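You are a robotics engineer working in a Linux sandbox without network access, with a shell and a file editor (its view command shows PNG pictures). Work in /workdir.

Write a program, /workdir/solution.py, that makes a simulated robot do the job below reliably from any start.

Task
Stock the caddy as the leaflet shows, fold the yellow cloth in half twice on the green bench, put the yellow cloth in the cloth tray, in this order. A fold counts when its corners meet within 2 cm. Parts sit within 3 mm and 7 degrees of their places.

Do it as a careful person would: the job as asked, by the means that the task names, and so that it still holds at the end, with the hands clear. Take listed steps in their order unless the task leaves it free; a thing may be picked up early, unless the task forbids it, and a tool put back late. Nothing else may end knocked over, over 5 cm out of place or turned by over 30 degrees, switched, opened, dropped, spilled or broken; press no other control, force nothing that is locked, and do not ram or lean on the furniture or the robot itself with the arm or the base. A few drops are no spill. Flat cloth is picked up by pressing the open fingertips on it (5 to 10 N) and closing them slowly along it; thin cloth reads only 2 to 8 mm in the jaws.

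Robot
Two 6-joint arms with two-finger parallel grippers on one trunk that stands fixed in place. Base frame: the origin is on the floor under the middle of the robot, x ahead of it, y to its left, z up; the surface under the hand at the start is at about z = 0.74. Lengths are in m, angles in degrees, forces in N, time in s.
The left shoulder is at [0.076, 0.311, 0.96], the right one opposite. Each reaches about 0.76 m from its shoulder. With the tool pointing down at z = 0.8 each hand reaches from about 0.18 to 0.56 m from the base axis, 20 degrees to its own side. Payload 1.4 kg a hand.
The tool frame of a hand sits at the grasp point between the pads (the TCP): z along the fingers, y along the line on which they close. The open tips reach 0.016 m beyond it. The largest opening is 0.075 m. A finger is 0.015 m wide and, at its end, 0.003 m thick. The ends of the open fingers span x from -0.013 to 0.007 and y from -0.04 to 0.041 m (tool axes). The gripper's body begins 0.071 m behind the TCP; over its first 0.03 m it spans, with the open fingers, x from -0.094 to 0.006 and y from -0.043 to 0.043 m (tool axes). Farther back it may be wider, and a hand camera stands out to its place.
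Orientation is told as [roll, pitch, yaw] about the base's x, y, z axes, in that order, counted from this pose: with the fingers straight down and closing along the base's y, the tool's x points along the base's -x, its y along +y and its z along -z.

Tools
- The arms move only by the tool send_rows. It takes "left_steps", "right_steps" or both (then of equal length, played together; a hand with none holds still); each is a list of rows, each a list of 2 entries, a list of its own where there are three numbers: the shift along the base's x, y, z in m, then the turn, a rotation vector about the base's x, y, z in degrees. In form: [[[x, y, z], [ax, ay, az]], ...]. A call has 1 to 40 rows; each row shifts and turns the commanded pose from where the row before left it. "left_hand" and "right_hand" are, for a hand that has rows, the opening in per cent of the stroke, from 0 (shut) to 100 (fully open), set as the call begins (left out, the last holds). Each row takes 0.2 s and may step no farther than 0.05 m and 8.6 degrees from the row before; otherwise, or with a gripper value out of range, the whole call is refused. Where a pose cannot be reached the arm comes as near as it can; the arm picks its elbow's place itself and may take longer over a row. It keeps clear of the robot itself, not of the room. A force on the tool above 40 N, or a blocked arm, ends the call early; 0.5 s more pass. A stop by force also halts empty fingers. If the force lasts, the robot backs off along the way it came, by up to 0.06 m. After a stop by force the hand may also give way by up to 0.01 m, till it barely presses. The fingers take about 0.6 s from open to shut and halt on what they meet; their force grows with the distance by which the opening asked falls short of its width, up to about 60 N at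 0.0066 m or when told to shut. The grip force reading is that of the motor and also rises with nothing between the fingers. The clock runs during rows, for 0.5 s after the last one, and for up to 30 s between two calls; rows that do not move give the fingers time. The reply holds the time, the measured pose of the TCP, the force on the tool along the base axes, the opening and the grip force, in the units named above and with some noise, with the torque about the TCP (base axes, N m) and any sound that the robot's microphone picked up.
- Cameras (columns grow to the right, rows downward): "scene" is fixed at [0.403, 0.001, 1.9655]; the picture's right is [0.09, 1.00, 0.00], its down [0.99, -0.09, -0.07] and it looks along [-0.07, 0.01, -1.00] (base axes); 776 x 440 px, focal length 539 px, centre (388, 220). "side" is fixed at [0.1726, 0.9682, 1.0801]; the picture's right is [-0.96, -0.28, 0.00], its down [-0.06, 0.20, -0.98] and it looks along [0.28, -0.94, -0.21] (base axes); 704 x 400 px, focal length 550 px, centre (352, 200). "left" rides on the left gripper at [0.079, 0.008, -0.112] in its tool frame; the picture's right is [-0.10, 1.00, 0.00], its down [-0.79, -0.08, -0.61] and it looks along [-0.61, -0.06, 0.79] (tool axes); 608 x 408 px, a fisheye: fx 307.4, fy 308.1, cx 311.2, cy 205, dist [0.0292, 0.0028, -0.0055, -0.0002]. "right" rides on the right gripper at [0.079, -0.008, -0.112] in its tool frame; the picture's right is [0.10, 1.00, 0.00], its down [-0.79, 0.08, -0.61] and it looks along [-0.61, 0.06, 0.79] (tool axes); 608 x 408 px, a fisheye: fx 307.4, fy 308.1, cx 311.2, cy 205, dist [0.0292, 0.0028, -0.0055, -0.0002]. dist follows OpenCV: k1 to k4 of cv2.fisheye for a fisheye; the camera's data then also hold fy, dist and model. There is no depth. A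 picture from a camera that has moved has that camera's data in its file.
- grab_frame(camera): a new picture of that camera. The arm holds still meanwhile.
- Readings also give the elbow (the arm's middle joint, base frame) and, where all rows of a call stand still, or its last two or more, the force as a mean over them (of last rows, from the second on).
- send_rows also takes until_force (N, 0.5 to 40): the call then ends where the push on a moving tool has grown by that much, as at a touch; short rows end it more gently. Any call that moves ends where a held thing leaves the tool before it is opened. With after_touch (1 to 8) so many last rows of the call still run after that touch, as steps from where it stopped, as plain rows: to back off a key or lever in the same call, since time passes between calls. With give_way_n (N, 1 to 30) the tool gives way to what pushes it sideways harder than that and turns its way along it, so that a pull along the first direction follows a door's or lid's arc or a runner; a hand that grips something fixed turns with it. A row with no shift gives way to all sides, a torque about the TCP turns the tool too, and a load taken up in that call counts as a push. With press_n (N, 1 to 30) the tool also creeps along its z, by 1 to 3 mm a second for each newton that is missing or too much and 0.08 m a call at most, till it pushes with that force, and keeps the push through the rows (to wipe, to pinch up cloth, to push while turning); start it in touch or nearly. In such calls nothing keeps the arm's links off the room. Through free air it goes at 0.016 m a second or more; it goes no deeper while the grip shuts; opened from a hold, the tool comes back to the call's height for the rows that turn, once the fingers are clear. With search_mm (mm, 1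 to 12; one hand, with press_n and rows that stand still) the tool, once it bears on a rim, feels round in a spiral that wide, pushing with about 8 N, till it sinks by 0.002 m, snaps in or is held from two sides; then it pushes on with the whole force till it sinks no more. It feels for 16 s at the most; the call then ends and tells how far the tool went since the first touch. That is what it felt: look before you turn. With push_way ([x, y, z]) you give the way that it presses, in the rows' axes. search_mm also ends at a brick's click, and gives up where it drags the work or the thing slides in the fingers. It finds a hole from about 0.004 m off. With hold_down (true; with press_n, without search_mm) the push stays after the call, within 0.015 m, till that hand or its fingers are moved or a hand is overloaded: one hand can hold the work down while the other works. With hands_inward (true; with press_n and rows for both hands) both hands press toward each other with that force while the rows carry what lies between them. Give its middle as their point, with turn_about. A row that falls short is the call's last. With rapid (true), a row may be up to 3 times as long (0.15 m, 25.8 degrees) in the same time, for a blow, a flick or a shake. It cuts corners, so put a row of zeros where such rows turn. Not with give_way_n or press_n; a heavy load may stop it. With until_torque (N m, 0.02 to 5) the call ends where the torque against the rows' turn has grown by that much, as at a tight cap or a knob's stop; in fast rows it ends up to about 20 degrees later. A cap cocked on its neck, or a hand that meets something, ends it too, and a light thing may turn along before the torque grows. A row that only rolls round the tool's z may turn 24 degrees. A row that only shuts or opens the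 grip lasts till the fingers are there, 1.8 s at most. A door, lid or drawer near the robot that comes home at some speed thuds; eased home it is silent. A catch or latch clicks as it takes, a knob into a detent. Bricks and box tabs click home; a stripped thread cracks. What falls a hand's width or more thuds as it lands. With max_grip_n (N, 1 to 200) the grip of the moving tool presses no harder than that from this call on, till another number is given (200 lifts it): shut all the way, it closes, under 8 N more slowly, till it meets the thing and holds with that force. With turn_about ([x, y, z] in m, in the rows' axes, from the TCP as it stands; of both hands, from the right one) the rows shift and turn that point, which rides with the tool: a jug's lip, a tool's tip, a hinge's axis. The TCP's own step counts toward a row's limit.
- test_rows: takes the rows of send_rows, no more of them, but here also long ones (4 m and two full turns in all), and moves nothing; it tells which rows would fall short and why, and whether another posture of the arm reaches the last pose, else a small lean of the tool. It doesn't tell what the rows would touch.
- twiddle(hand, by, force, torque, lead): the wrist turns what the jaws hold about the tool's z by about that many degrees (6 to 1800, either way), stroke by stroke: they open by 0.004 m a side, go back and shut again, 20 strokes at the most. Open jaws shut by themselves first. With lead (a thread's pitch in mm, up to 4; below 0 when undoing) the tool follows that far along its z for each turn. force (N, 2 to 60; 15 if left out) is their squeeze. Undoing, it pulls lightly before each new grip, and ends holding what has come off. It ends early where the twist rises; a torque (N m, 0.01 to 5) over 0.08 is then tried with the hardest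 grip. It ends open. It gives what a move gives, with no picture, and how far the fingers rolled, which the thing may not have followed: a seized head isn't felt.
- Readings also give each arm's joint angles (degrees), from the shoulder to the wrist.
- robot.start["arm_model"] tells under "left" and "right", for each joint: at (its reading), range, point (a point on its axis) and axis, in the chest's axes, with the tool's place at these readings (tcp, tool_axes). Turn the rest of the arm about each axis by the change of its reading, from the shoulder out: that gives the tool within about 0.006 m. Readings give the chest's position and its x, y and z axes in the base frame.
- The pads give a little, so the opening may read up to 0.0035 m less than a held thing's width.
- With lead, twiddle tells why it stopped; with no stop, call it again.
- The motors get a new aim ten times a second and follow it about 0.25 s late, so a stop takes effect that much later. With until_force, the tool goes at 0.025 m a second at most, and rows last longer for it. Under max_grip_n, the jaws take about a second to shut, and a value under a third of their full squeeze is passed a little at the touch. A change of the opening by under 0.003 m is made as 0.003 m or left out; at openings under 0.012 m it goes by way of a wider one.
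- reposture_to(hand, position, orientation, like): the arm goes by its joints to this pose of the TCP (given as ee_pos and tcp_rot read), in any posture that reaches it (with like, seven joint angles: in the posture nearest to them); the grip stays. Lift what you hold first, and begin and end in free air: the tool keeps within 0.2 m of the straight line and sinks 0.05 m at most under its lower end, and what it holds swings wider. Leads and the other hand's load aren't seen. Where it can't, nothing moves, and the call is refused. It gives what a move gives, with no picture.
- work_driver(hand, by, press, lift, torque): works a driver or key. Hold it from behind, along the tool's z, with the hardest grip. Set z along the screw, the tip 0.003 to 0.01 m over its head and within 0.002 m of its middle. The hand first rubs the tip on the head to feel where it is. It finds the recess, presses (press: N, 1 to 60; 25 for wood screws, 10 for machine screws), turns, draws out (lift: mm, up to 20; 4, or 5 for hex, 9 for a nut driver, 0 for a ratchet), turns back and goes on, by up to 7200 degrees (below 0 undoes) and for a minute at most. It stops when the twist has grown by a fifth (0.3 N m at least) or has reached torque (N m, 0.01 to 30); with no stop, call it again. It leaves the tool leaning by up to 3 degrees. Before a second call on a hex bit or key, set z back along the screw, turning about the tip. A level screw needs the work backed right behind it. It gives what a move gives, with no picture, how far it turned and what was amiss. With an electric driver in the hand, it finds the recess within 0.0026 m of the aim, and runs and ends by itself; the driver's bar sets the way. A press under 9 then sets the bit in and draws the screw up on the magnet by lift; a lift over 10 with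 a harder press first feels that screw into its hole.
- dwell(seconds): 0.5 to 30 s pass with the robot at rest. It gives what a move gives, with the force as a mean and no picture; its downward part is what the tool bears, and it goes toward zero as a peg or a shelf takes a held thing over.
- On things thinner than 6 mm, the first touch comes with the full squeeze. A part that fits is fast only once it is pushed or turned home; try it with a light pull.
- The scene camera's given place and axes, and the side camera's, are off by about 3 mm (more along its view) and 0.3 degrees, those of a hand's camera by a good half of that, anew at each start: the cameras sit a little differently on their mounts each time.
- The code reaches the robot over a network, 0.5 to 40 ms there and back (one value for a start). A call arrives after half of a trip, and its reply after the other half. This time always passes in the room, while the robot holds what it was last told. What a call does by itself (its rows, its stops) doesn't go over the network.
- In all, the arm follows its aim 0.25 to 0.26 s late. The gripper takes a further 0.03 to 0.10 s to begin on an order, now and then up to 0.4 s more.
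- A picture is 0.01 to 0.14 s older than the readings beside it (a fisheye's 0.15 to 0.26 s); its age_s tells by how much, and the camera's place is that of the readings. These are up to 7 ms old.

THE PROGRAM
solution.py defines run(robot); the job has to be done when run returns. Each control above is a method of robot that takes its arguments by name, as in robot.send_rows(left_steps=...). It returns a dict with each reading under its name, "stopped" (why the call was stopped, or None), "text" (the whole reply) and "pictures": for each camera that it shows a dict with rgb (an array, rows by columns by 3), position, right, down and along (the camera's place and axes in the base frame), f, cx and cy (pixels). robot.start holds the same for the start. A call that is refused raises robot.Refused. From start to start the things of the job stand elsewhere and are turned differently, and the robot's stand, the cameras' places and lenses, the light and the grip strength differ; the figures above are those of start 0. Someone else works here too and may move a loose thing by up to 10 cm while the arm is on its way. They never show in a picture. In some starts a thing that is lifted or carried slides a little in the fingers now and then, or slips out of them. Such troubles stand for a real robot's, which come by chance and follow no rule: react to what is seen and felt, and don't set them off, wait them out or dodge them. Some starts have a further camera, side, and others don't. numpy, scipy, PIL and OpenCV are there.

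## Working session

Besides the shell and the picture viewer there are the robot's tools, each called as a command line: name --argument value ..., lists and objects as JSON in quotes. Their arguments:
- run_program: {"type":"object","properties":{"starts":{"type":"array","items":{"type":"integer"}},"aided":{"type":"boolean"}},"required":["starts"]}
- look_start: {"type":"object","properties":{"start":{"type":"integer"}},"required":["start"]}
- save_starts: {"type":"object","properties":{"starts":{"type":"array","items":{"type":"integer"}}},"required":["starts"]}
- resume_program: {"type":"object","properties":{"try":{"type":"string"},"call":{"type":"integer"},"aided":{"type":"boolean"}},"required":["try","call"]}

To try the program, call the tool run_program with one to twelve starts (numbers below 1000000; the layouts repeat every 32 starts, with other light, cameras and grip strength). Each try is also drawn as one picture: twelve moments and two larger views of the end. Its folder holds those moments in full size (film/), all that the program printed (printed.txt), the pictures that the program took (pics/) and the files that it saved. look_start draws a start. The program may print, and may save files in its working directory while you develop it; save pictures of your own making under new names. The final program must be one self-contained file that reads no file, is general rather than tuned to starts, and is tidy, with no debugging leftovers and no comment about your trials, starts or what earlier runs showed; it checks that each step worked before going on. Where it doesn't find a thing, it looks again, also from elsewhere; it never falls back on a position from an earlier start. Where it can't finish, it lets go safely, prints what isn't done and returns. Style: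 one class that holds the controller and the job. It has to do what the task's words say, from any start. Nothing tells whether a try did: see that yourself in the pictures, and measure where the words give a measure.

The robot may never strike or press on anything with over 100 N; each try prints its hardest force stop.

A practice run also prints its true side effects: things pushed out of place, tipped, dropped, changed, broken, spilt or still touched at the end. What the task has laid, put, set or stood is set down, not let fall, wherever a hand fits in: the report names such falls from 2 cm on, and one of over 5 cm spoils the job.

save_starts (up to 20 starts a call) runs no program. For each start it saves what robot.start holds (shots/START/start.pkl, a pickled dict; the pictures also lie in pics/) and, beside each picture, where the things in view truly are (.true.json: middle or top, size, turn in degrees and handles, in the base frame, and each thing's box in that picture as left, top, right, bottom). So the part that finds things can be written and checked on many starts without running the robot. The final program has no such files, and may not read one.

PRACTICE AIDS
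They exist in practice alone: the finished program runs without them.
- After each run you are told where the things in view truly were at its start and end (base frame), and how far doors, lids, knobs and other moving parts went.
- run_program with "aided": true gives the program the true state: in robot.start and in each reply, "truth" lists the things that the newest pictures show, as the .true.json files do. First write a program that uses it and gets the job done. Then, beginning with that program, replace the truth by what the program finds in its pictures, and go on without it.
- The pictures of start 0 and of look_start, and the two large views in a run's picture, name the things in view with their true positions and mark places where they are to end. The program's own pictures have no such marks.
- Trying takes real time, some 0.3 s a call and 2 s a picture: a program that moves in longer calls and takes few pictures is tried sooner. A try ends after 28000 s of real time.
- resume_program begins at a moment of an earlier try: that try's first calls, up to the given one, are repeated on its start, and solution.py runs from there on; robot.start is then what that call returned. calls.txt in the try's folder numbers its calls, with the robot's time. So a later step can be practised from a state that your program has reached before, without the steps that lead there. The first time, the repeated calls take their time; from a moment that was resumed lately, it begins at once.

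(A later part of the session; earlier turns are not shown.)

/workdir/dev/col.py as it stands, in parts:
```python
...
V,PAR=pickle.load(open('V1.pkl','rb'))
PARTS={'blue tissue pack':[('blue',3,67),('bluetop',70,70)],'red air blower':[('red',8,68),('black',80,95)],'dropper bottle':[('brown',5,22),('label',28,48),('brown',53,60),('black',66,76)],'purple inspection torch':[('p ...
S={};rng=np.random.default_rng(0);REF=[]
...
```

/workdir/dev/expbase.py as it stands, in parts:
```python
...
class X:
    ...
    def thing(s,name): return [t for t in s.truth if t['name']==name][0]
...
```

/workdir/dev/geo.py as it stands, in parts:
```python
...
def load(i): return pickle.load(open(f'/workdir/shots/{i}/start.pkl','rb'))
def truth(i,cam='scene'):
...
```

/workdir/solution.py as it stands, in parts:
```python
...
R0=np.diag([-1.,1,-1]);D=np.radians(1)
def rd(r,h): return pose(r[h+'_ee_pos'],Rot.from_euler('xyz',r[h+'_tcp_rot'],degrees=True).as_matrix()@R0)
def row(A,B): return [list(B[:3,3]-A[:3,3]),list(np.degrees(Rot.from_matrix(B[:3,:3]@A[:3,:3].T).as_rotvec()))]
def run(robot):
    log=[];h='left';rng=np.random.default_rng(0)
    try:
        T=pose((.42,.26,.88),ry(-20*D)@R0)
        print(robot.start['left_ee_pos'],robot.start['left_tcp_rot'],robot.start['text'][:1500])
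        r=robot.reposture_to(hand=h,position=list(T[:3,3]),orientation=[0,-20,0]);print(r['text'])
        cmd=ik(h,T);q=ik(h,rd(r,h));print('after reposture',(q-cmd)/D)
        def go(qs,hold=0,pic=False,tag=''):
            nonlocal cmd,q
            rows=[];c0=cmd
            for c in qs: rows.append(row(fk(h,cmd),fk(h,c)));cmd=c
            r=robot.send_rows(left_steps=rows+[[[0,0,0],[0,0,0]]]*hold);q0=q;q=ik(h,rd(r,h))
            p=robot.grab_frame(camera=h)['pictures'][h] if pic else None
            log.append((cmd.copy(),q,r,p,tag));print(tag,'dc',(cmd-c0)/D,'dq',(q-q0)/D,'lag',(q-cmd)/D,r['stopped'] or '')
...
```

```bash
mkdir -p /workdir/src; cd /workdir/src; cat > a_geometry.py <<'E'
"""Stock the caddy, fold the yellow cloth in half twice and lay it in the cloth tray.

The things are found by their colours and located by fitting their edges in the pictures.
One Kalman filter holds their places together with the errors of the arms and cameras, so
every picture also calibrates the arm that took it. Lengths are in m and angles in radians,
except in the tables of shapes, which are in mm.
"""
import itertools
from types import SimpleNamespace as Bag

import cv2
import numpy as np
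from numpy.linalg import inv, norm
from scipy.spatial.transform import Rotation

MM = 0.001
DEG = np.pi / 180
TABLE = 0.74
UP = np.array([0.0, 0.0, 1.0])
HANDS = ("left", "right")


# ---------------------------------------------------------------- poses

def rot_x(angle):
    c, s = np.cos(angle), np.sin(angle)
    return np.array([[1, 0, 0], [0, c, -s], [0, s, c]])


def rot_y(angle):
    c, s = np.cos(angle), np.sin(angle)
    return np.array([[c, 0, s], [0, 1, 0], [-s, 0, c]])


def rot_z(angle):
    c, s = np.cos(angle), np.sin(angle)
    return np.array([[c, -s, 0], [s, c, 0], [0, 0, 1]])


def turn(vector):
    return cv2.Rodrigues(np.asarray(vector, float))[0]


def turn_vector(matrix):
    return Rotation.from_matrix(matrix).as_rotvec()


def pose(position=(0, 0, 0), rotation=np.eye(3)):
    frame = np.eye(4)
    frame[:3, :3], frame[:3, 3] = rotation, position
    return frame


def apply(frame, points):
    return np.asarray(points) @ frame[:3, :3].T + frame[:3, 3]


def shifted(frame, shift):
    return pose(shift) @ frame


def nudge(twist):
    return pose(twist[:3], turn(twist[3:]))


def difference(start, end):
    """The twist, in the axes of start, that nudges start onto end."""
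    step = inv(start) @ end
    return np.r_[step[:3, 3], turn_vector(step[:3, :3])]


def blend(start, end, share):
    return start @ nudge(share * difference(start, end))


def unit(vector):
    return vector / np.maximum(norm(vector, axis=-1, keepdims=True), 1e-9)


def bearing(vector):
    return np.arctan2(vector[1], vector[0])


def heading_vector(angle):
    return np.array([np.cos(angle), np.sin(angle), 0.0])


def wrap(angle, period=2 * np.pi):
    return (angle + period / 2) % period - period / 2


def lattice(*axes):
    return np.stack(np.meshgrid(*axes, indexing="ij"), -1).reshape(-1, len(axes))


# ---------------------------------------------------------------- the arms

SHOULDER = {"left": np.array([0.06, 0.3, 0.96]), "right": np.array([0.06, -0.3, 0.96])}
SHOULDER_LINK, UPPER_ARM, FOREARM, WRIST_LINK = 0.02, 0.264, (0.245, 0.06), 0.0739
WRIST_TO_TCP = np.array([0.044, 0.0, 0.1663])
FINGERS_DOWN = np.diag([-1.0, 1.0, -1.0])
JOINT_LOW = np.array([-140, -80, -64, -84, -84, -114]) * DEG
JOINT_HIGH = np.array([140, 114, 82, 84, 84, 114]) * DEG
JOINT_LAG = np.array([0.25, 0.65, 0.45, 0.45, 0.35, 0.3]) * DEG
JOINT_STIFFNESS = np.array([80.0, 80.0, 80.0, 10.0, 10.0, 10.0])
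STROKE = 0.075
FINGER_TIP = 0.016


def chain(hand, q):
    """The tool's pose, and each joint's axis and a point on it."""
    base = rot_z(q[0])
    pitch = base @ rot_y(q[1] + q[2] + q[3])
    shoulder = SHOULDER[hand] + SHOULDER_LINK * base[:, 0]
    elbow = shoulder + UPPER_ARM * (base @ rot_y(q[1]))[:, 2]
    knuckle = elbow + base @ rot_y(q[1] + q[2]) @ (FOREARM[0], 0, FOREARM[1])
    wrist = knuckle + WRIST_LINK * pitch[:, 0]
    rotation = pitch @ rot_z(q[4]) @ rot_x(q[5]) @ rot_y(np.pi / 2)
    axes = [UP, base[:, 1], base[:, 1], base[:, 1], pitch[:, 2], rotation[:, 2]]
    points = [SHOULDER[hand], shoulder, elbow, knuckle, wrist, wrist]
    return pose(wrist + rotation @ WRIST_TO_TCP, rotation), np.array(axes), np.array(points)


def forward(hand, q):
    return chain(hand, q)[0]


def levers(hand, q, point):
    """How a point that rides with the tool moves with each joint, one row a joint."""
    tool, axes, points = chain(hand, q)
    return np.cross(axes, apply(tool, point) - points)


def inverse(hand, tool):
    """The joint angles for a pose; beyond reach, those of the stretched arm."""
    wrist = apply(tool, -WRIST_TO_TCP) - SHOULDER[hand]
    azimuth = bearing(wrist)
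    r = rot_z(-azimuth) @ tool[:3, :3] @ rot_y(-np.pi / 2)
    pitch = np.arctan2(-r[2, 0], r[0, 0])
    out = norm(wrist[:2]) - SHOULDER_LINK - WRIST_LINK * np.cos(pitch)
    up = wrist[2] + WRIST_LINK * np.sin(pitch)
    fore = np.hypot(*FOREARM)
    bend = np.arccos(np.clip((out ** 2 + up ** 2 - UPPER_ARM ** 2 - fore ** 2) / (2 * UPPER_ARM * fore), -1, 1))
    shoulder = np.arctan2(out, up) - np.arctan2(fore * np.sin(bend), UPPER_ARM + fore * np.cos(bend))
    elbow = bend - np.arctan2(*FOREARM)
    return np.array([azimuth, shoulder, elbow, wrap(pitch - shoulder - elbow),
                     np.arcsin(np.clip(r[1, 0], -1, 1)), np.arctan2(-r[1, 2], r[1, 1])])


def joint_margin(q):
    return min((q - JOINT_LOW).min(), (JOINT_HIGH - q).min())


def leaning(heading, tilt):
    """The tool's axes with the fingers leaning from straight down toward a heading."""
    return rot_z(heading) @ rot_y(-tilt) @ FINGERS_DOWN


def read_tool(reply, hand):
    angles = Rotation.from_euler("xyz", reply[hand + "_tcp_rot"], degrees=True)
    return pose(reply[hand + "_ee_pos"], angles.as_matrix() @ FINGERS_DOWN)


def rows_between(start, end, longest=0.04, widest=7.5 * DEG):
    shift, spin = end[:3, 3] - start[:3, 3], turn_vector(end[:3, :3] @ start[:3, :3].T)
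    count = int(max(norm(shift) / longest, norm(spin) / widest)) + 1
    return [[(shift / count).tolist(), (spin / count / DEG).tolist()]] * count


# The gripper in its tool frame, in mm: a finger as (z, back edge, thickness), the rest as boxes.
FINGER = np.array([[-66, -97, 25], [-55, -97, 25], [-45, -78, 23], [-30, -52, 17], [-10, -35, 9], [16, -13, 3]])
FINGER_FRONT = 7
HAND_BOXES = np.array([[[-97, -50, -108], [7, 50, -64]],
                       [[-80, -36, -215], [-8, 36, -108]],
                       [[7, -19, -135], [91, 19, -100]]])
HAND_CAMERA = np.array([0.079, 0.0, -0.112])


def hand_distance(points, opening):
    """Distance from the gripper of points given in its tool frame."""
    points = points / MM
    x, y, z = points[..., 0], abs(points[..., 1]) - opening / MM / 2, points[..., 2]
    back, thickness = (np.interp(z, FINGER[:, 0], FINGER[:, k]) for k in (1, 2))
    gaps = [np.stack([np.maximum(0.75 * (back - x), x - FINGER_FRONT), np.maximum(-y, y - thickness),
                      np.maximum(FINGER[0, 0] - z, z - FINGER[-1, 0])], -1)]
    gaps += [np.maximum(low - points, points - high) for low, high in HAND_BOXES]
    gaps = np.array(gaps)
    return (norm(np.maximum(gaps, 0), axis=-1) + np.minimum(gaps.max(-1), 0)).min(0) * MM


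def hand_hulls(opening):
    """Corners of convex pieces that together cover the gripper, in its tool frame."""
    hulls = [lattice(*box.T) for box in HAND_BOXES]
    for side, k in itertools.product((-1, 1), range(len(FINGER) - 1)):
        hulls.append(np.array([[x, side * (opening / MM / 2 + y), z] for z, back, thickness in FINGER[k:k + 2]
                               for x in (back, FINGER_FRONT) for y in (0, thickness)]))
    return [hull * MM for hull in hulls]


# ---------------------------------------------------------------- the things

def solid(profile, at=(0, 0), half=None, bore=None, marks=None):
    """An upright solid from its (radius, height) profile: round, or a box grown by the radius.

    marks lists the profile's corners that show as lines even where they are not on the outline.
    """
    return Bag(profile=np.array(profile) * MM, at=np.array(at) * MM, marks=marks,
               half=None if half is None else np.array(half) * MM, bore=None if bore is None else bore * MM)


def distance(shape, points):
    """Roughly the signed distance of points from a shape, which is a list of solids."""
    nearest = np.full(points.shape[:-1], np.inf)
    for part in shape:
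        x, y, z = points[..., 0] - part.at[0], points[..., 1] - part.at[1], points[..., 2]
        r = np.hypot(x, y) if part.half is None else np.maximum(abs(x) - part.half[0], abs(y) - part.half[1])
        side = r - np.interp(z, part.profile[:, 1], part.profile[:, 0])
        if part.bore is not None:
            side = np.maximum(side, part.bore - r)
        ends = np.maximum(part.profile[0, 1] - z, z - part.profile[-1, 1])
        nearest = np.minimum(nearest, np.maximum(side, ends))
    return nearest


def midpoints(start, end, step):
    count = max(1, round(norm(end - start) / step))
    return start + (np.arange(count)[:, None] + 0.5) / count * (end - start)


def loop(part, radius, height, step):
    """Points round a solid at one height, and the level directions that point out of it."""
    if part.half is None:
        count = max(4, round(2 * np.pi * radius / step))
        angles = 2 * np.pi * np.arange(count) / count
        out = np.c_[np.cos(angles), np.sin(angles)]
        points = radius * out
    else:
        corners = np.array([[1, 1], [-1, 1], [-1, -1], [1, -1]]) * (part.half + radius)
        sides = [midpoints(corners[k - 1], corners[k], step) for k in range(4)]
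        out = np.repeat([[1, 0], [0, 1], [-1, 0], [0, -1]], [len(side) for side in sides], 0)
        points = np.concatenate(sides)
    return np.c_[points + part.at, np.full(len(points), height)], np.c_[out, np.zeros(len(out))]


def skin(shape, step):
    """Evenly spread points on a shape's outside, and their normals."""
    points, normals = [], []
    for part in shape:
        inner = part.bore if part.bore is not None else 0.0 if part.half is None else -part.half.min()
        outline = np.r_[part.profile, [[inner, part.profile[-1, 1]]]]
        for start, end in zip(outline, outline[1:]):
            outward, upward = unit(end - start)[::-1] * (1, -1)
            for radius, height in midpoints(start, end, step):
                ring, out = loop(part, radius, height, step)
                points.append(ring)
                normals.append(outward * out + upward * UP)
    points, normals = np.concatenate(points), np.concatenate(normals)
    bare = distance(shape, points + 0.5 * MM * normals) > 0
    return points[bare], normals[bare]


def edges(shape, eye, step):
    """Points on the creases, marks and outlines of a shape as seen from eye, and their directions."""
    points, directions = [], []

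    def add_line(start, end):
        points.append(midpoints(start, end, step))
        directions.append(np.tile(unit(end - start), (len(points[-1]), 1)))

    for part in shape:
        low, high = part.profile[0, 1], part.profile[-1, 1]
        toward = eye[:2] - part.at
        slopes = np.diff(np.r_[[[0, low]], part.profile, [[0, high]]], axis=0)
        bores = [] if part.bore is None else [(part.bore, low), (part.bore, high)]
        for k, (radius, height) in enumerate([*part.profile, *bores]):
            ring, out = loop(part, radius, height, step)
            if part.marks is not None and k not in part.marks:
                before, after = (rise * (out[:, :2] @ toward - radius) - run * (eye[2] - height)
                                 for run, rise in slopes[k:k + 2])
                ring, out = ring[before * after < 0], out[before * after < 0]
            points.append(ring)
            directions.append(np.cross(UP, out))
        for (r0, z0), (r1, z1) in zip(part.profile, part.profile[1:]):
            if part.half is not None:
                for sign in lattice((-1, 1), (-1, 1)):
                    add_line(np.r_[part.at + sign * (part.half + r0), z0], np.r_[part.at + sign * (part.half + r1), z1])
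            elif z1 - z0 > MM:
                cosine = (r0 + (r1 - r0) * (eye[2] - z0) / (z1 - z0)) / max(norm(toward), 1e-9)
                for side in (-1, 1) if abs(cosine) < 1 else ():
                    out = heading_vector(bearing(toward) + side * np.arccos(cosine))
                    add_line(np.r_[part.at, z0] + r0 * out, np.r_[part.at, z1] + r1 * out)
    return np.concatenate(points), np.concatenate(directions)


def hidden(points, eye, bodies):
    """Which points lie behind any of the bodies, each a (kind, pose), as seen from eye."""
    rays = unit(eye - points)
    steps = np.r_[np.arange(1.2, 40, 1.2), np.arange(40, 200, 3)] * MM
    covered = np.zeros(len(points), bool)
    for kind, frame in bodies:
        offset = apply(frame, kind.middle) - points
        passing = norm(offset - rays * np.maximum((offset * rays).sum(1, keepdims=True), 0), axis=1)
        near = np.flatnonzero((passing < kind.reach) & ~covered)
        probes = apply(inv(frame), points[near, None] + steps[:, None] * rays[near, None])
        covered[near] = (distance(kind.shape, probes.astype(np.float32)) < -0.25 * MM).any(1)
    return covered


def kind_of(shape, paint, step=5 * MM, **more):
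    """A kind of thing. paint lists (colour, lowest, highest) bands of its surface, the telling one first."""
    points, normals = skin(shape, step)
    low, high = points.min(0), points.max(0)
    bands = [(colour, (points[:, 2] >= start * MM) & (points[:, 2] <= end * MM)) for colour, start, end in paint]
    return Bag(shape=shape, points=points, normals=normals, bands=bands, middle=(low + high) / 2,
               reach=norm(high - low) / 2 + step, height=high[2], round=shape[0].half is None,
               half=np.maximum(high, -low)[:2], **more)


FLOOR, RIM, WALL = 10.5, 33.5, 3
ITEMS = {
    "tissue pack": kind_of(
        [solid([(0, 0), (0, 70)], half=(9.9, 25.9))],
        [("blue", 0, 71)], socket=(60, 30), holds=(52, 60)),
    "dropper bottle": kind_of(
        [solid([(14.2, 0), (15.8, 2), (15.8, 25), (15.8, 50.5), (8.3, 63.5)], marks=(2, 3)),
         solid([(9.6, 63.5), (9.6, 77.5)], marks=(0,)), solid([(4.9, 77.5), (4.9, 95)], marks=())],
        [("brown", 51, 63), ("brown", 0, 24), ("label", 26, 49), ("black", 64, 96)], socket=(0, 30), holds=(44,)),
    "air blower": kind_of(
        [solid([(18.5, 0), (21.3, 2.7), (21.3, 50.7), (18.7, 62.8), (7.8, 74.6)], marks=()),
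         solid([(5.4, 74.6), (1.7, 115)], marks=(0,))],
        [("red", 0, 73)], socket=(-66, 30), holds=(52,)),
    "finger cot jar": kind_of(
        [solid([(18.8, 0), (18.8, 49)], marks=()), solid([(19.8, 49), (19.8, 60)])],
        [("orange", 50, 61), ("label", 0, 48)], socket=(60, -34.3), holds=(50,)),
    "swab tube": kind_of(
        [solid([(10.8, 0), (10.8, 63)], marks=()), solid([(11.8, 63), (11.8, 78)])],
        [("green", 64, 79), ("label", 38, 60)], step=4 * MM, socket=(0, -34.3), holds=(67,)),
    "inspection torch": kind_of(
        [solid([(8.7, 0), (8.7, 53.6)], marks=()), solid([(10.5, 53.6), (10.5, 70)])],
        [("purple", 0, 52), ("white", 69.5, 71)], step=4 * MM, socket=(-66, -34.3), holds=(58,)),
}
LEAFLET_STEPS = (("tissue pack", "dropper bottle", "air blower"), ("finger cot jar", "swab tube", "inspection torch"))
BORES = {"dropper bottle": 17.3, "air blower": 22.7, "finger cot jar": 20.2, "swab tube": 12.2, "inspection torch": 10.1}
CADDY = kind_of(
    [solid([(0, 0), (0, FLOOR)], half=(97.8, 63.6)),
     solid([(WALL, FLOOR), (WALL, RIM)], ITEMS["tissue pack"].socket, half=(11.2, 27.2), bore=0),
     *(solid([(bore + WALL, FLOOR), (bore + WALL, RIM)], ITEMS[name].socket, bore=bore) for name, bore in BORES.items())],
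    [("grey", 0, 40)], step=9 * MM)
TRAY = kind_of(
    [solid([(0, 0), (0, 4)], half=(104, 104), marks=()), solid([(5, 0), (5, 22)], half=(104, 104), bore=0)],
    [("white", 0, 30)], step=16 * MM)
KINDS = {"caddy": CADDY, "tray": TRAY, **ITEMS}
E
cat > b_vision.py <<'E'


# ---------------------------------------------------------------- pictures

# A tone is (log red/green, log blue/green, log brightness), each less that of the bench.
# A colour is the first two and a range of the third.
NEUTRAL = np.array([0.22, 0.11])
COLOURS = {
    "bench": (0.0, 0.0, -0.7, 0.3), "grey": (0.24, 0.17, -1.4, 1.2), "white": (0.25, 0.11, 0.25, 1.5),
    "label": (0.18, 0.05, -0.6, 0.6), "black": (0.28, 0.04, -2.5, -0.9), "brown": (0.45, -0.15, -1.6, -0.6),
    "yellow": (0.37, -0.62, -0.7, 0.6), "orange": (0.8, -0.52, -0.9, 0.5), "red": (1.05, -0.14, -1.6, 0.0),
    "blue": (-0.13, 0.6, -1.3, 0.3), "purple": (0.3, 0.49, -1.4, 0.0), "green": (-0.38, -0.29, -1.1, 0.2),
}


def likeness(tones, colour):
    """How well tones match a colour, from 0 to 1."""
    red, blue, darkest, brightest = COLOURS[colour]
    chroma = np.array([red, blue]) - NEUTRAL
    along, strength = unit(chroma), norm(chroma)
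    a, b, light = tones[..., 0] - red, tones[..., 1] - blue, tones[..., 2]
    miss = ((a * along[0] + b * along[1]) / (0.07 + 0.26 * strength)) ** 2
    miss += ((a * along[1] - b * along[0]) / (0.07 + 0.08 * strength)) ** 2
    miss += ((light - np.clip(light, darkest, brightest)) / 0.15) ** 2
    match = 1 / (1 + (miss / 5) ** 2)
    if colour != "bench":
        match = match * (1 - np.exp(-(tones[..., 0] ** 2 + tones[..., 1] ** 2) / 0.1 ** 2))
    return match


def camera_pose(picture):
    return pose(picture["position"], Rotation.from_matrix(
        np.array([picture["right"], picture["down"], picture["along"]]).T).as_matrix())


def view_of(picture, usual_tone):
    """A picture made ready for measuring. usual_tone stands in where little of the bench shows."""
    rgb = picture["rgb"].astype(np.float32)
    logs = np.log(cv2.GaussianBlur(rgb, (0, 0), 0.8) + 8)
    tones = np.dstack([logs[..., 0] - logs[..., 1], logs[..., 2] - logs[..., 1], logs.mean(2)])
    bench = (tones[..., 0] < -0.1) & (tones[..., 0] > -0.42) & (tones[..., 1] < 0.02) & (tones[..., 2] > 3.5)
    tone = np.median(tones[bench], 0) if bench.sum() > 4000 else usual_tone
    tones -= tone
    weight, light = (cv2.blur(cv2.blur(layer.astype(np.float32), (61, 61)), (61, 61))
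                     for layer in (bench, bench * tones[..., 2]))
    tones[..., 2] -= light / (weight + 0.01)
    return Bag(image=cv2.GaussianBlur(np.log(rgb + 20), (0, 0), 0.6), tones=tones, tone=tone,
               clear=np.ones(bench.shape, np.uint8), pose=camera_pose(picture),
               focal=np.array([picture["f"], picture.get("fy", picture["f"])]),
               centre=np.array([picture["cx"], picture["cy"]]),
               fisheye=np.array(picture["dist"]) if picture.get("model") == "fisheye" else None)


def pixels(view, points):
    """Where points, given in the camera's axes, show in its picture."""
    if view.fisheye is None:
        return points[..., :2] / np.maximum(points[..., 2:], 1e-3) * view.focal + view.centre
    aside = np.maximum(np.hypot(points[..., 0], points[..., 1]), 1e-9)
    angle = np.minimum(np.arctan2(aside, points[..., 2]), 1.5)
    bent = angle * np.polyval([*view.fisheye[::-1], 1], angle ** 2)
    return points[..., :2] * (bent / aside)[..., None] * view.focal + view.centre


def project(view, points):
    return pixels(view, apply(inv(view.pose), points))


def sample(image, spots):
    """The image's values at pixel positions of any shape; zero outside it."""
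    flat = spots.reshape(-1, 2).astype(np.float32)
    padded = np.resize(flat, (len(flat) // 1024 + 1, 1024, 2)) if len(flat) else np.zeros((1, 1024, 2), np.float32)
    values = cv2.remap(image, padded, None, cv2.INTER_LINEAR).reshape(-1, *image.shape[2:])
    return values[:len(flat)].reshape(spots.shape[:-1] + image.shape[2:])


def mask_out(view, hulls):
    """Marks the picture's rim and what lies behind convex pieces, given by their corners, as not clear."""
    for corners in hulls:
        points = (corners[:, None] + np.linspace(0, 1, 4)[:, None, None, None] * (corners - corners[:, None]))
        outline = cv2.convexHull(np.clip(project(view, points.reshape(-1, 3)), -4000, 4000).astype(np.int32))
        cv2.fillConvexPoly(view.clear, outline, 0)
    if view.fisheye is not None:
        view.clear &= cv2.circle(np.zeros_like(view.clear), tuple(int(c) for c in view.centre), 340, 1, -1)
    view.clear = cv2.erode(view.clear, np.ones((9, 9), np.uint8), borderValue=0)


def colour_support(view, kind, points, normals, shifts=0, seen=True):
    """How well the colours agree with a kind whose skin lies at points, which may hold many placings."""
    spots = project(view, points) + shifts
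    weights = np.maximum((unit(view.pose[:3, 3] - points) * normals).sum(-1) - 0.15, 0) * seen
    total = weights.sum(-1) + 1e-6
    weights = weights * sample(view.clear, spots)
    tones = sample(view.tones, spots)
    matches, shares = [], []
    for colour, band in kind.bands:
        area = weights[..., band].sum(-1)
        matches.append((weights[..., band] * likeness(tones[..., band, :], colour)).sum(-1) / (area + 1e-6))
        shares.append(np.minimum(area / total, 0.15) + 1e-6)
    logs = (np.log(np.array(matches) + 0.1) * shares).sum(0) / np.sum(shares, 0)
    return (np.exp(logs) - 0.1) * np.minimum(weights.sum(-1) / total / 0.3, 1)


def contrast(change):
    """The size of a change in the log image, counting colour more than brightness."""
    light = change.mean(-1, keepdims=True)
    return np.sqrt(light[..., 0] ** 2 + 3 * ((change - light) ** 2).sum(-1))


def firmness(slope):
    return slope ** 2 / (slope ** 2 + 0.04 ** 2)


def visible_edges(view, kind, frame, others):
    """The visible edge points in the kind's frame, their pixels, their normals there, and the share in view."""
    eye = view.pose[:3, 3]
    step = 4 * norm(eye - apply(frame, kind.middle)) / view.focal[0]
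    points, directions = edges(kind.shape, apply(inv(frame), eye), max(step, kind.reach / 25))
    own = ~hidden(apply(frame, points), eye, [(kind, frame)])
    points, directions = points[own], directions[own]
    spots = project(view, apply(frame, points))
    along = unit(project(view, apply(frame, points + 1e-4 * directions)) - spots)
    keep = sample(view.clear, spots) > 0
    keep[keep] = ~hidden(apply(frame, points[keep]), eye, others)
    return points[keep], spots[keep], along[keep, ::-1] * (-1, 1), keep.sum() / max(len(keep), 1)


def nearest_edges(offsets, slopes, expected, spread):
    """On each profile across an edge, the firm step nearest to where it is expected, and its weight."""
    peaks = (slopes[:, 1:-1] >= slopes[:, :-2]) & (slopes[:, 1:-1] > slopes[:, 2:])
    merit = peaks * firmness(slopes[:, 1:-1]) * np.exp(-0.5 * ((offsets[1:-1] - expected[:, None]) / spread) ** 2)
    row, best = np.arange(len(slopes)), merit.argmax(1)
    before, top, after = (slopes[row, best + k] for k in range(3))
    fine = np.clip(0.25 * (before - after) / np.minimum(before - 2 * top + after, -1e-9), -0.25, 0.25)
    return offsets[best + 1] + fine, merit[row, best]


def best_shift(view, kind, frame, spots, normals, radius):
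    """The shift in the picture, within a radius, at which a kind's edges and colours agree best."""
    span = np.arange(-radius, radius + 0.1, max(1.0, radius / 24))
    shifts = lattice(span, span)
    shifts = shifts[norm(shifts, axis=1) <= radius, None]
    few = slice(None, None, len(spots) // 150 + 1)
    at, across = spots[few] + shifts, normals[few]
    support = firmness(contrast(sample(view.image, at + across) - sample(view.image, at - across)) / 2)
    merit = (support * sample(view.clear, at)).mean(1) * (1 - 0.2 * (norm(shifts[:, 0], axis=1) / radius) ** 2)
    likely = np.argsort(-merit)[:150]
    colours = colour_support(view, kind, apply(frame, kind.points), kind.normals @ frame[:3, :3].T, shifts[likely])
    return shifts[likely[np.argmax(merit[likely] * (0.3 + colours))], 0]


def register(view, kind, frame, covariance, others):
    """Fits a kind's edges to the picture, starting from a pose with the covariance of its twist.

    Gives None if too little of it would show; else the twist found, its covariance, the share
    of the thing that is in view, and how well its edges and colours agree with the picture.
    """
    twist, information, offsets = np.zeros(6), inv(covariance), np.arange(-7, 7.1, 0.5)
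    for stage, spread in enumerate((None, 2.5, 1.6, 1.0)):
        placed = frame @ nudge(twist)
        points, spots, normals, share = visible_edges(view, kind, placed, others)
        if len(points) < 10 or share < 0.15:
            return None
        moved = [project(view, apply(frame @ nudge(twist + step), points)) for step in 1e-5 * np.eye(6)]
        jacobian = np.stack([((there - spots) * normals).sum(1) / 1e-5 for there in moved], 1)
        if stage == 0:
            radius = 3.5 * np.sqrt(np.percentile(((jacobian @ covariance) * jacobian).sum(1), 80))
            if radius > 3:
                shift = best_shift(view, kind, placed, spots, normals, min(radius, 60))
                weighted = jacobian.T / len(points)
                twist = np.linalg.solve(information + weighted @ jacobian, weighted @ (normals @ shift))
            continue
        line = spots[:, None] + np.arange(-7.5, 7.6, 0.5)[:, None] * normals[:, None]
        beside = normals[:, None, ::-1] * (-1, 1)
        profile = sum(sample(view.image, line + k * beside) for k in (-1.5, 0, 1.5)) / 3
        slopes, start = contrast(profile[:, 2:] - profile[:, :-2]), twist
        for _ in range(3):
            found, weights = nearest_edges(offsets, slopes, jacobian @ (twist - start), spread)
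            weighted = jacobian.T * weights
            posterior = inv(information + weighted @ jacobian)
            twist = posterior @ weighted @ (found + jacobian @ start)
    placed = frame @ nudge(twist)
    points = apply(placed, kind.points)
    colours = colour_support(view, kind, points, kind.normals @ placed[:3, :3].T,
                             seen=~hidden(points, view.pose[:3, 3], others))
    return Bag(twist=twist, covariance=posterior, pose=placed, share=share, edges=weights.mean(), colours=float(colours),
               surprise=np.sqrt(twist @ information @ twist))


def convincing(fit):
    return fit is not None and fit.edges > 0.42 and fit.colours > 0.3


def resting(kind, lying):
    """A kind's poses on the bench about the vertical through its middle: upright, or on its side."""
    if not lying:
        yaws = [0] if kind.round else np.arange(0, 90 if kind is TRAY else 180, 7.5) * DEG
        return [pose(TABLE * UP, rot_z(yaw)) for yaw in yaws]
    return [pose((TABLE + kind.half[0]) * UP, rot_z(yaw) @ rot_y(np.pi / 2)) @ pose(-kind.middle[2] * UP)
            for yaw in np.arange(0, 360, 12) * DEG]


def resting_doubt(frame, shift, yaw):
    """The covariance of the twist of a thing that rests on the bench, but only roughly at this pose."""
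    axes = np.kron(np.eye(2), frame[:3, :3])
    return axes.T @ np.diag(np.square([shift, shift, 0.3 * MM, 0.2 * DEG, 0.2 * DEG, yaw])) @ axes


def detect(view, kind, places, others, lying=False):
    """The best convincing fit of a kind that rests on the bench near any of the places, or None."""
    telling = np.c_[places, np.full(len(places), TABLE + (kind.half[0] if lying else kind.middle[2]))]
    sign = np.max([likeness(view.tones, colour) for colour in {c for c, _ in kind.bands} - {"label"}], 0) * view.clear
    scale = view.focal[0] / np.median(norm(telling - view.pose[:3, 3], axis=1))
    size = int(np.clip(2 * kind.reach * scale, 5, 90)) | 1
    nearby = cv2.blur(sign.astype(np.float32), (size, size))
    nearby = sample(nearby, project(view, telling))
    places = places[nearby > (0.35 if kind in (CADDY, TRAY) else 0.02)]
    few = Bag(bands=[(colour, band[::len(band) // 90 + 1]) for colour, band in kind.bands])
    points, normals = (a[::len(a) // 90 + 1] for a in (kind.points, kind.normals))
    offsets = np.c_[places, np.zeros(len(places))]
    frames, merits = resting(kind, lying), []
    for frame in frames:
        merit = colour_support(view, few, apply(frame, points) + offsets[:, None], normals @ frame[:3, :3].T)
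        if not lying and not kind.round:
            margin = apply(frame, loop(kind.shape[-1 if kind is TRAY else 0], 13 * MM, 0, kind.reach / 6)[0])
            around = sample(view.tones, project(view, margin + offsets[:, None]))
            merit = merit * (1 - likeness(around, kind.bands[0][0]).mean(1))
        merits.append(merit)
    merits, fits = np.array(merits).reshape(len(frames), -1), []
    for _ in range(5):
        if merits.size == 0 or merits.max() < 0.2:
            break
        which, where = np.unravel_index(merits.argmax(), merits.shape)
        merits[:, norm(places - places[where], axis=1) < 0.3 * kind.reach] = 0
        for flip in (0, np.pi) if kind is CADDY else (0,):
            frame = shifted(frames[which], offsets[where]) @ pose(rotation=rot_z(flip))
            yaw = 0.01 * DEG if kind.round and not lying else 6 * DEG
            fits.append(register(view, kind, frame, resting_doubt(frame, 4 * MM, yaw), others))
    fits = [fit for fit in fits if convincing(fit) and fit.share > 0.4 and not overlaps(kind, fit.pose, others)]
    return max(fits, key=lambda fit: fit.edges * np.sqrt(fit.colours), default=None)


def overlaps(kind, frame, others):
    middle = apply(frame, kind.middle)
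    return any((abs(apply(inv(there), middle)[:2]) < other.half + 0.4 * kind.half.min()).all()
               and abs(apply(inv(there), middle)[2]) < other.height + 0.04 for other, there in others)
E
cat > build.sh <<'E'
#!/bin/bash
cd /workdir/src; cat a_*.py b_*.py $(ls c_*.py d_*.py e_*.py f_*.py 2>/dev/null) > ../dev/main.py
cat ../dev/main.py $(for f in "$@"; do echo ../dev/$f; done) > ../solution.py
E
chmod +x build.sh; ./build.sh; cd ../dev; cat > t_det.py <<'E'
from main import *;import main,geo,time,sys
np.set_printoptions(precision=1,suppress=True,linewidth=220)
TN={'caddy':'caddy','tray':'cloth tray','tissue pack':'blue tissue pack','dropper bottle':'dropper bottle','air blower':'red air blower','finger cot jar':'finger cot jar','swab tube':'swab tube','inspection torch':'purple inspection torch'}
cam=sys.argv[1]
for i in eval(sys.argv[2]):
    s=geo.load(i);tr=geo.truth(i);t=time.time();v=view_of(s['pictures'][cam],np.array([-.2,-.18,4.5]))
    mask_out(v,[apply(read_tool(s,cam),h) for k,h in enumerate(hand_hulls(.075)) if k not in(1,2)] if cam!='scene' else [])
    others=[];out=''
    for n,k in KINDS.items():
        st=(8 if n in('caddy','tray') else 5)*MM
        pl=lattice(np.arange(.2,.78,st),np.arange(-.7,0,st) if n=='tray' else np.arange(-.1,.68,st))
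        f=detect(v,k,pl,others);T=tr[TN[n]];c=T.get('centre',T.get('top'))
        if f is None: out+=' | %s ----------------'%n[:3];continue
        others.append((k,f.pose));e=norm(f.pose[:2,3]-c[:2])/MM
        ye=0 if k.round else wrap(bearing(f.pose[:,0])-T['yaw']*DEG,{'caddy':360,'tray':90}.get(n,180)*DEG)/DEG
        out+=' | %s %3d%s%4d %.2f %.2f'%(n[:3],e,'!' if e>(20 if cam=='scene' else 40) or abs(ye)>10 else ' ',ye,f.edges,f.colours)
    print('%2d %.1f'%(i,time.time()-t),out,flush=True)
E
python3 t_det.py scene "range(32)"
```

```text
 0 6.4  | cad   5    0 0.83 1.00 | tra   4    0 0.71 1.00 | tis   4    1 0.90 0.99 | dro 278!   0 0.47 0.75 | air   4    0 0.84 0.99 | fin   4    0 0.89 0.86 | swa   6    0 0.74 0.66 | ins 189!   0 0.46 1.00
 1 5.1  | cad   2    0 0.86 1.00 | tra   1    0 0.71 0.97 | tis   1    0 0.97 1.00 | dro   2    0 0.80 0.67 | air   1    0 0.92 0.96 | fin   1    0 0.84 0.78 | swa   1    0 0.88 0.65 | ins 446!   0 0.73 0.97
 2 5.6  | cad   0    0 0.85 1.00 | tra   0    0 0.80 0.98 | tis   2    0 0.95 0.99 | dro 491!   0 0.59 0.70 | air   0    0 0.95 0.98 | fin   2    0 0.76 0.63 | swa   2    0 0.83 0.61 | ins 440!   0 0.78 0.91
 3 6.5  | cad   7    0 0.76 0.98 | tra   3    0 0.71 0.99 | tis  22!  -9 0.59 0.54 | dro 185!   0 0.46 0.72 | air   7    0 0.72 0.44 | fin   7    0 0.79 0.84 | swa   7    0 0.83 0.90 | ins ----------------
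 4 5.9  | cad  10    0 0.84 0.97 | tra   8   -1 0.72 0.97 | tis   9   -1 0.87 0.96 | dro 397!   0 0.58 0.68 | air  11    0 0.95 0.95 | fin  11    0 0.82 0.81 | swa 608!   0 0.80 0.49 | ins 348!   0 0.58 0.94
 5 4.1  | cad   7    0 0.80 1.00 | tra   9    0 0.71 0.96 | tis   6    2 0.95 0.98 | dro 152!   0 0.62 0.68 | air   6    0 0.86 0.99 | fin   5    0 0.77 0.82 | swa   7    0 0.70 0.44 | ins ----------------
 6 5.1  | cad   7    0 0.79 0.99 | tra ---------------- | tis   7   -4 0.85 0.99 | dro 226!   0 0.54 0.78 | air   7    0 0.86 0.98 | fin   7    0 0.77 0.85 | swa   6    0 0.83 0.76 | ins   7    0 0.84 0.67
 7 5.8  | cad   3    0 0.76 0.97 | tra   5   -1 0.71 1.00 | tis   3    3 0.85 0.94 | dro 325!   0 0.53 0.64 | air   4    0 0.89 0.94 | fin   3    0 0.84 0.86 | swa   4    0 0.87 0.90 | ins 422!   0 0.65 0.82
 8 5.3  | cad   4    0 0.83 0.99 | tra   7    0 0.74 0.97 | tis   4   -1 0.87 0.96 | dro ---------------- | air   4    0 0.95 0.94 | fin   5    0 0.68 0.72 | swa   5    0 0.77 0.78 | ins 607!   0 0.61 1.00
 9 5.7  | cad   6    0 0.81 1.00 | tra   5    1 0.63 0.97 | tis 470!  72 0.73 0.51 | dro 419!   0 0.49 0.74 | air   7    0 0.92 1.00 | fin   7    0 0.80 0.73 | swa   6    0 0.77 0.85 | ins 339!   0 0.54 0.95
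10 5.5  | cad   4    0 0.85 0.98 | tra   6    0 0.77 0.99 | tis   4   -4 0.90 0.93 | dro 467!   0 0.60 0.70 | air   3    0 0.92 0.94 | fin   3    0 0.80 0.74 | swa   2    0 0.80 0.53 | ins 318!   0 0.62 0.77
11 5.4  | cad   7    0 0.84 0.98 | tra   5    0 0.82 0.99 | tis  33!  67 0.69 0.55 | dro  33!   0 0.69 0.67 | air   9    0 0.75 0.70 | fin   8    0 0.55 0.89 | swa 578!   0 0.71 0.57 | ins 542!   0 0.57 0.99
12 5.6  | cad   4    0 0.80 0.99 | tra   2    0 0.67 0.99 | tis   5    1 0.87 0.98 | dro   5    0 0.75 0.55 | air   6    0 0.86 0.93 | fin   6    0 0.79 0.80 | swa   5    0 0.73 0.84 | ins 575!   0 0.49 0.99
13 7.3  | cad  23!  23 0.46 0.84 | tra   7    0 0.72 0.97 | tis   6    1 0.95 0.96 | dro 141!   0 0.68 0.69 | air   5    0 0.98 0.95 | fin   5    0 0.85 0.82 | swa   6    0 0.84 0.78 | ins 348!   0 0.60 0.84
14 6.5  | cad   1    0 0.84 0.99 | tra   1    0 0.70 0.99 | tis   2    0 0.83 0.98 | dro 372!   0 0.44 0.76 | air   0    0 0.90 0.97 | fin   1    0 0.82 0.86 | swa   1    0 0.90 0.80 | ins   1    0 0.93 1.00
15 6.5  | cad   2    0 0.76 0.98 | tra   5    0 0.70 1.00 | tis   3   -2 0.84 0.96 | dro 395!   0 0.51 0.72 | air   3    0 0.84 0.96 | fin   4    0 0.84 0.82 | swa   3    0 0.89 0.85 | ins 414!   0 0.46 0.98
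16 7.2  | cad  11    0 0.80 0.98 | tra  10    0 0.76 0.99 | tis 461!   0 0.62 0.38 | dro 169!   0 0.62 0.73 | air  10    0 0.95 0.96 | fin ---------------- | swa   9    0 0.72 0.91 | ins  10    0 0.84 0.75
17 5.9  | cad  10    0 0.83 1.00 | tra  14    0 0.63 0.95 | tis  11   -4 0.85 0.97 | dro ---------------- | air  10    0 0.93 0.94 | fin  10    0 0.87 0.71 | swa  10    0 0.75 0.57 | ins 447!   0 0.61 0.99
18 6.7  | cad   1    0 0.63 0.98 | tra   4    0 0.67 1.00 | tis   1    2 0.67 0.72 | dro 193!   0 0.49 0.67 | air   2    0 0.87 0.93 | fin   1    0 0.84 0.82 | swa   0    0 0.83 0.85 | ins 237!   0 0.48 0.83
19 5.1  | cad   1    0 0.73 0.97 | tra   3    0 0.64 0.99 | tis   2!  19 0.64 0.93 | dro ---------------- | air   2    0 0.83 0.97 | fin   1    0 0.78 0.84 | swa   2    0 0.74 0.79 | ins 459!   0 0.59 0.57
20 5.8  | cad   8    0 0.78 0.96 | tra   8    0 0.77 0.99 | tis   6    0 0.92 0.95 | dro 349!   0 0.57 0.68 | air   7    0 0.93 0.93 | fin   6    0 0.80 0.84 | swa   6    0 0.89 0.88 | ins ----------------
21 5.9  | cad   7    0 0.76 0.97 | tra   6    0 0.73 0.99 | tis   6    1 0.92 0.98 | dro ---------------- | air   6    0 0.90 0.93 | fin   6    0 0.85 0.80 | swa   6    0 0.90 0.92 | ins ----------------
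22 6.2  | cad   4    0 0.80 1.00 | tra   5    0 0.65 0.99 | tis   5    1 0.89 0.98 | dro 191!   0 0.68 0.64 | air   4    0 0.84 0.99 | fin   5    0 0.84 0.80 | swa 387!   0 0.61 0.50 | ins 451!   0 0.56 1.00
23 6.0  | cad   7    0 0.82 0.97 | tra   5    0 0.76 0.99 | tis   6    0 0.83 0.96 | dro 572!   0 0.64 0.70 | air   6    0 0.90 0.93 | fin   5    0 0.88 0.74 | swa   6    0 0.87 0.69 | ins ----------------
24 4.3  | cad   8    0 0.83 0.99 | tra  11    0 0.46 0.46 | tis   9    1 0.91 0.97 | dro ---------------- | air   7    0 0.82 0.98 | fin   6    0 0.75 0.88 | swa   8    0 0.74 0.65 | ins   7    0 0.80 0.76
25 5.6  | cad   4    0 0.78 0.99 | tra  44!   0 0.50 0.47 | tis   4   -6 0.84 0.99 | dro 278!   0 0.56 0.69 | air   4    0 0.90 0.96 | fin   3    0 0.82 0.85 | swa   4    0 0.82 0.87 | ins 299!   0 0.56 0.98
26 8.0  | cad  11    0 0.71 0.98 | tra  10    0 0.72 0.99 | tis  12   -2 0.85 0.95 | dro 398!   0 0.64 0.56 | air 420!   0 0.70 0.58 | fin  11    0 0.86 0.80 | swa 146!   0 0.76 0.51 | ins  12    0 0.85 0.83
27 7.7  | cad   8    0 0.63 0.98 | tra   7    0 0.75 0.99 | tis   9    0 0.93 0.97 | dro 201!   0 0.62 0.69 | air   7    0 0.93 0.94 | fin   8    0 0.86 0.83 | swa   8    0 0.81 0.90 | ins 364!   0 0.59 0.73
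28 4.5  | cad  10    0 0.80 0.84 | tra  15    0 0.73 0.85 | tis  10    0 0.89 0.94 | dro  15    0 0.87 0.76 | air  12    0 0.95 0.95 | fin  14    0 0.85 0.86 | swa  11    0 0.84 0.88 | ins   9    0 0.87 0.83
29 6.6  | cad   7    0 0.79 0.93 | tra   6    0 0.73 0.99 | tis   7    1 0.94 0.94 | dro 266!   0 0.72 0.54 | air 237!   0 0.62 0.55 | fin   7    0 0.84 0.84 | swa   6    0 0.93 0.88 | ins 283!   0 0.58 0.83
30 5.6  | cad   5    0 0.83 0.99 | tra   8   -1 0.60 0.97 | tis   4    0 0.93 0.98 | dro 423!   0 0.44 0.75 | air   4    0 0.92 0.97 | fin   4    0 0.89 0.85 | swa   4    0 0.85 0.80 | ins 328!   0 0.69 0.80
31 4.9  | cad   5    0 0.81 0.99 | tra   6    0 0.70 0.92 | tis   4    4 0.90 0.99 | dro ---------------- | air   5    0 0.90 0.94 | fin   4    0 0.86 0.78 | swa   7    0 0.78 0.79 | ins 268!   0 0.71 0.74
```

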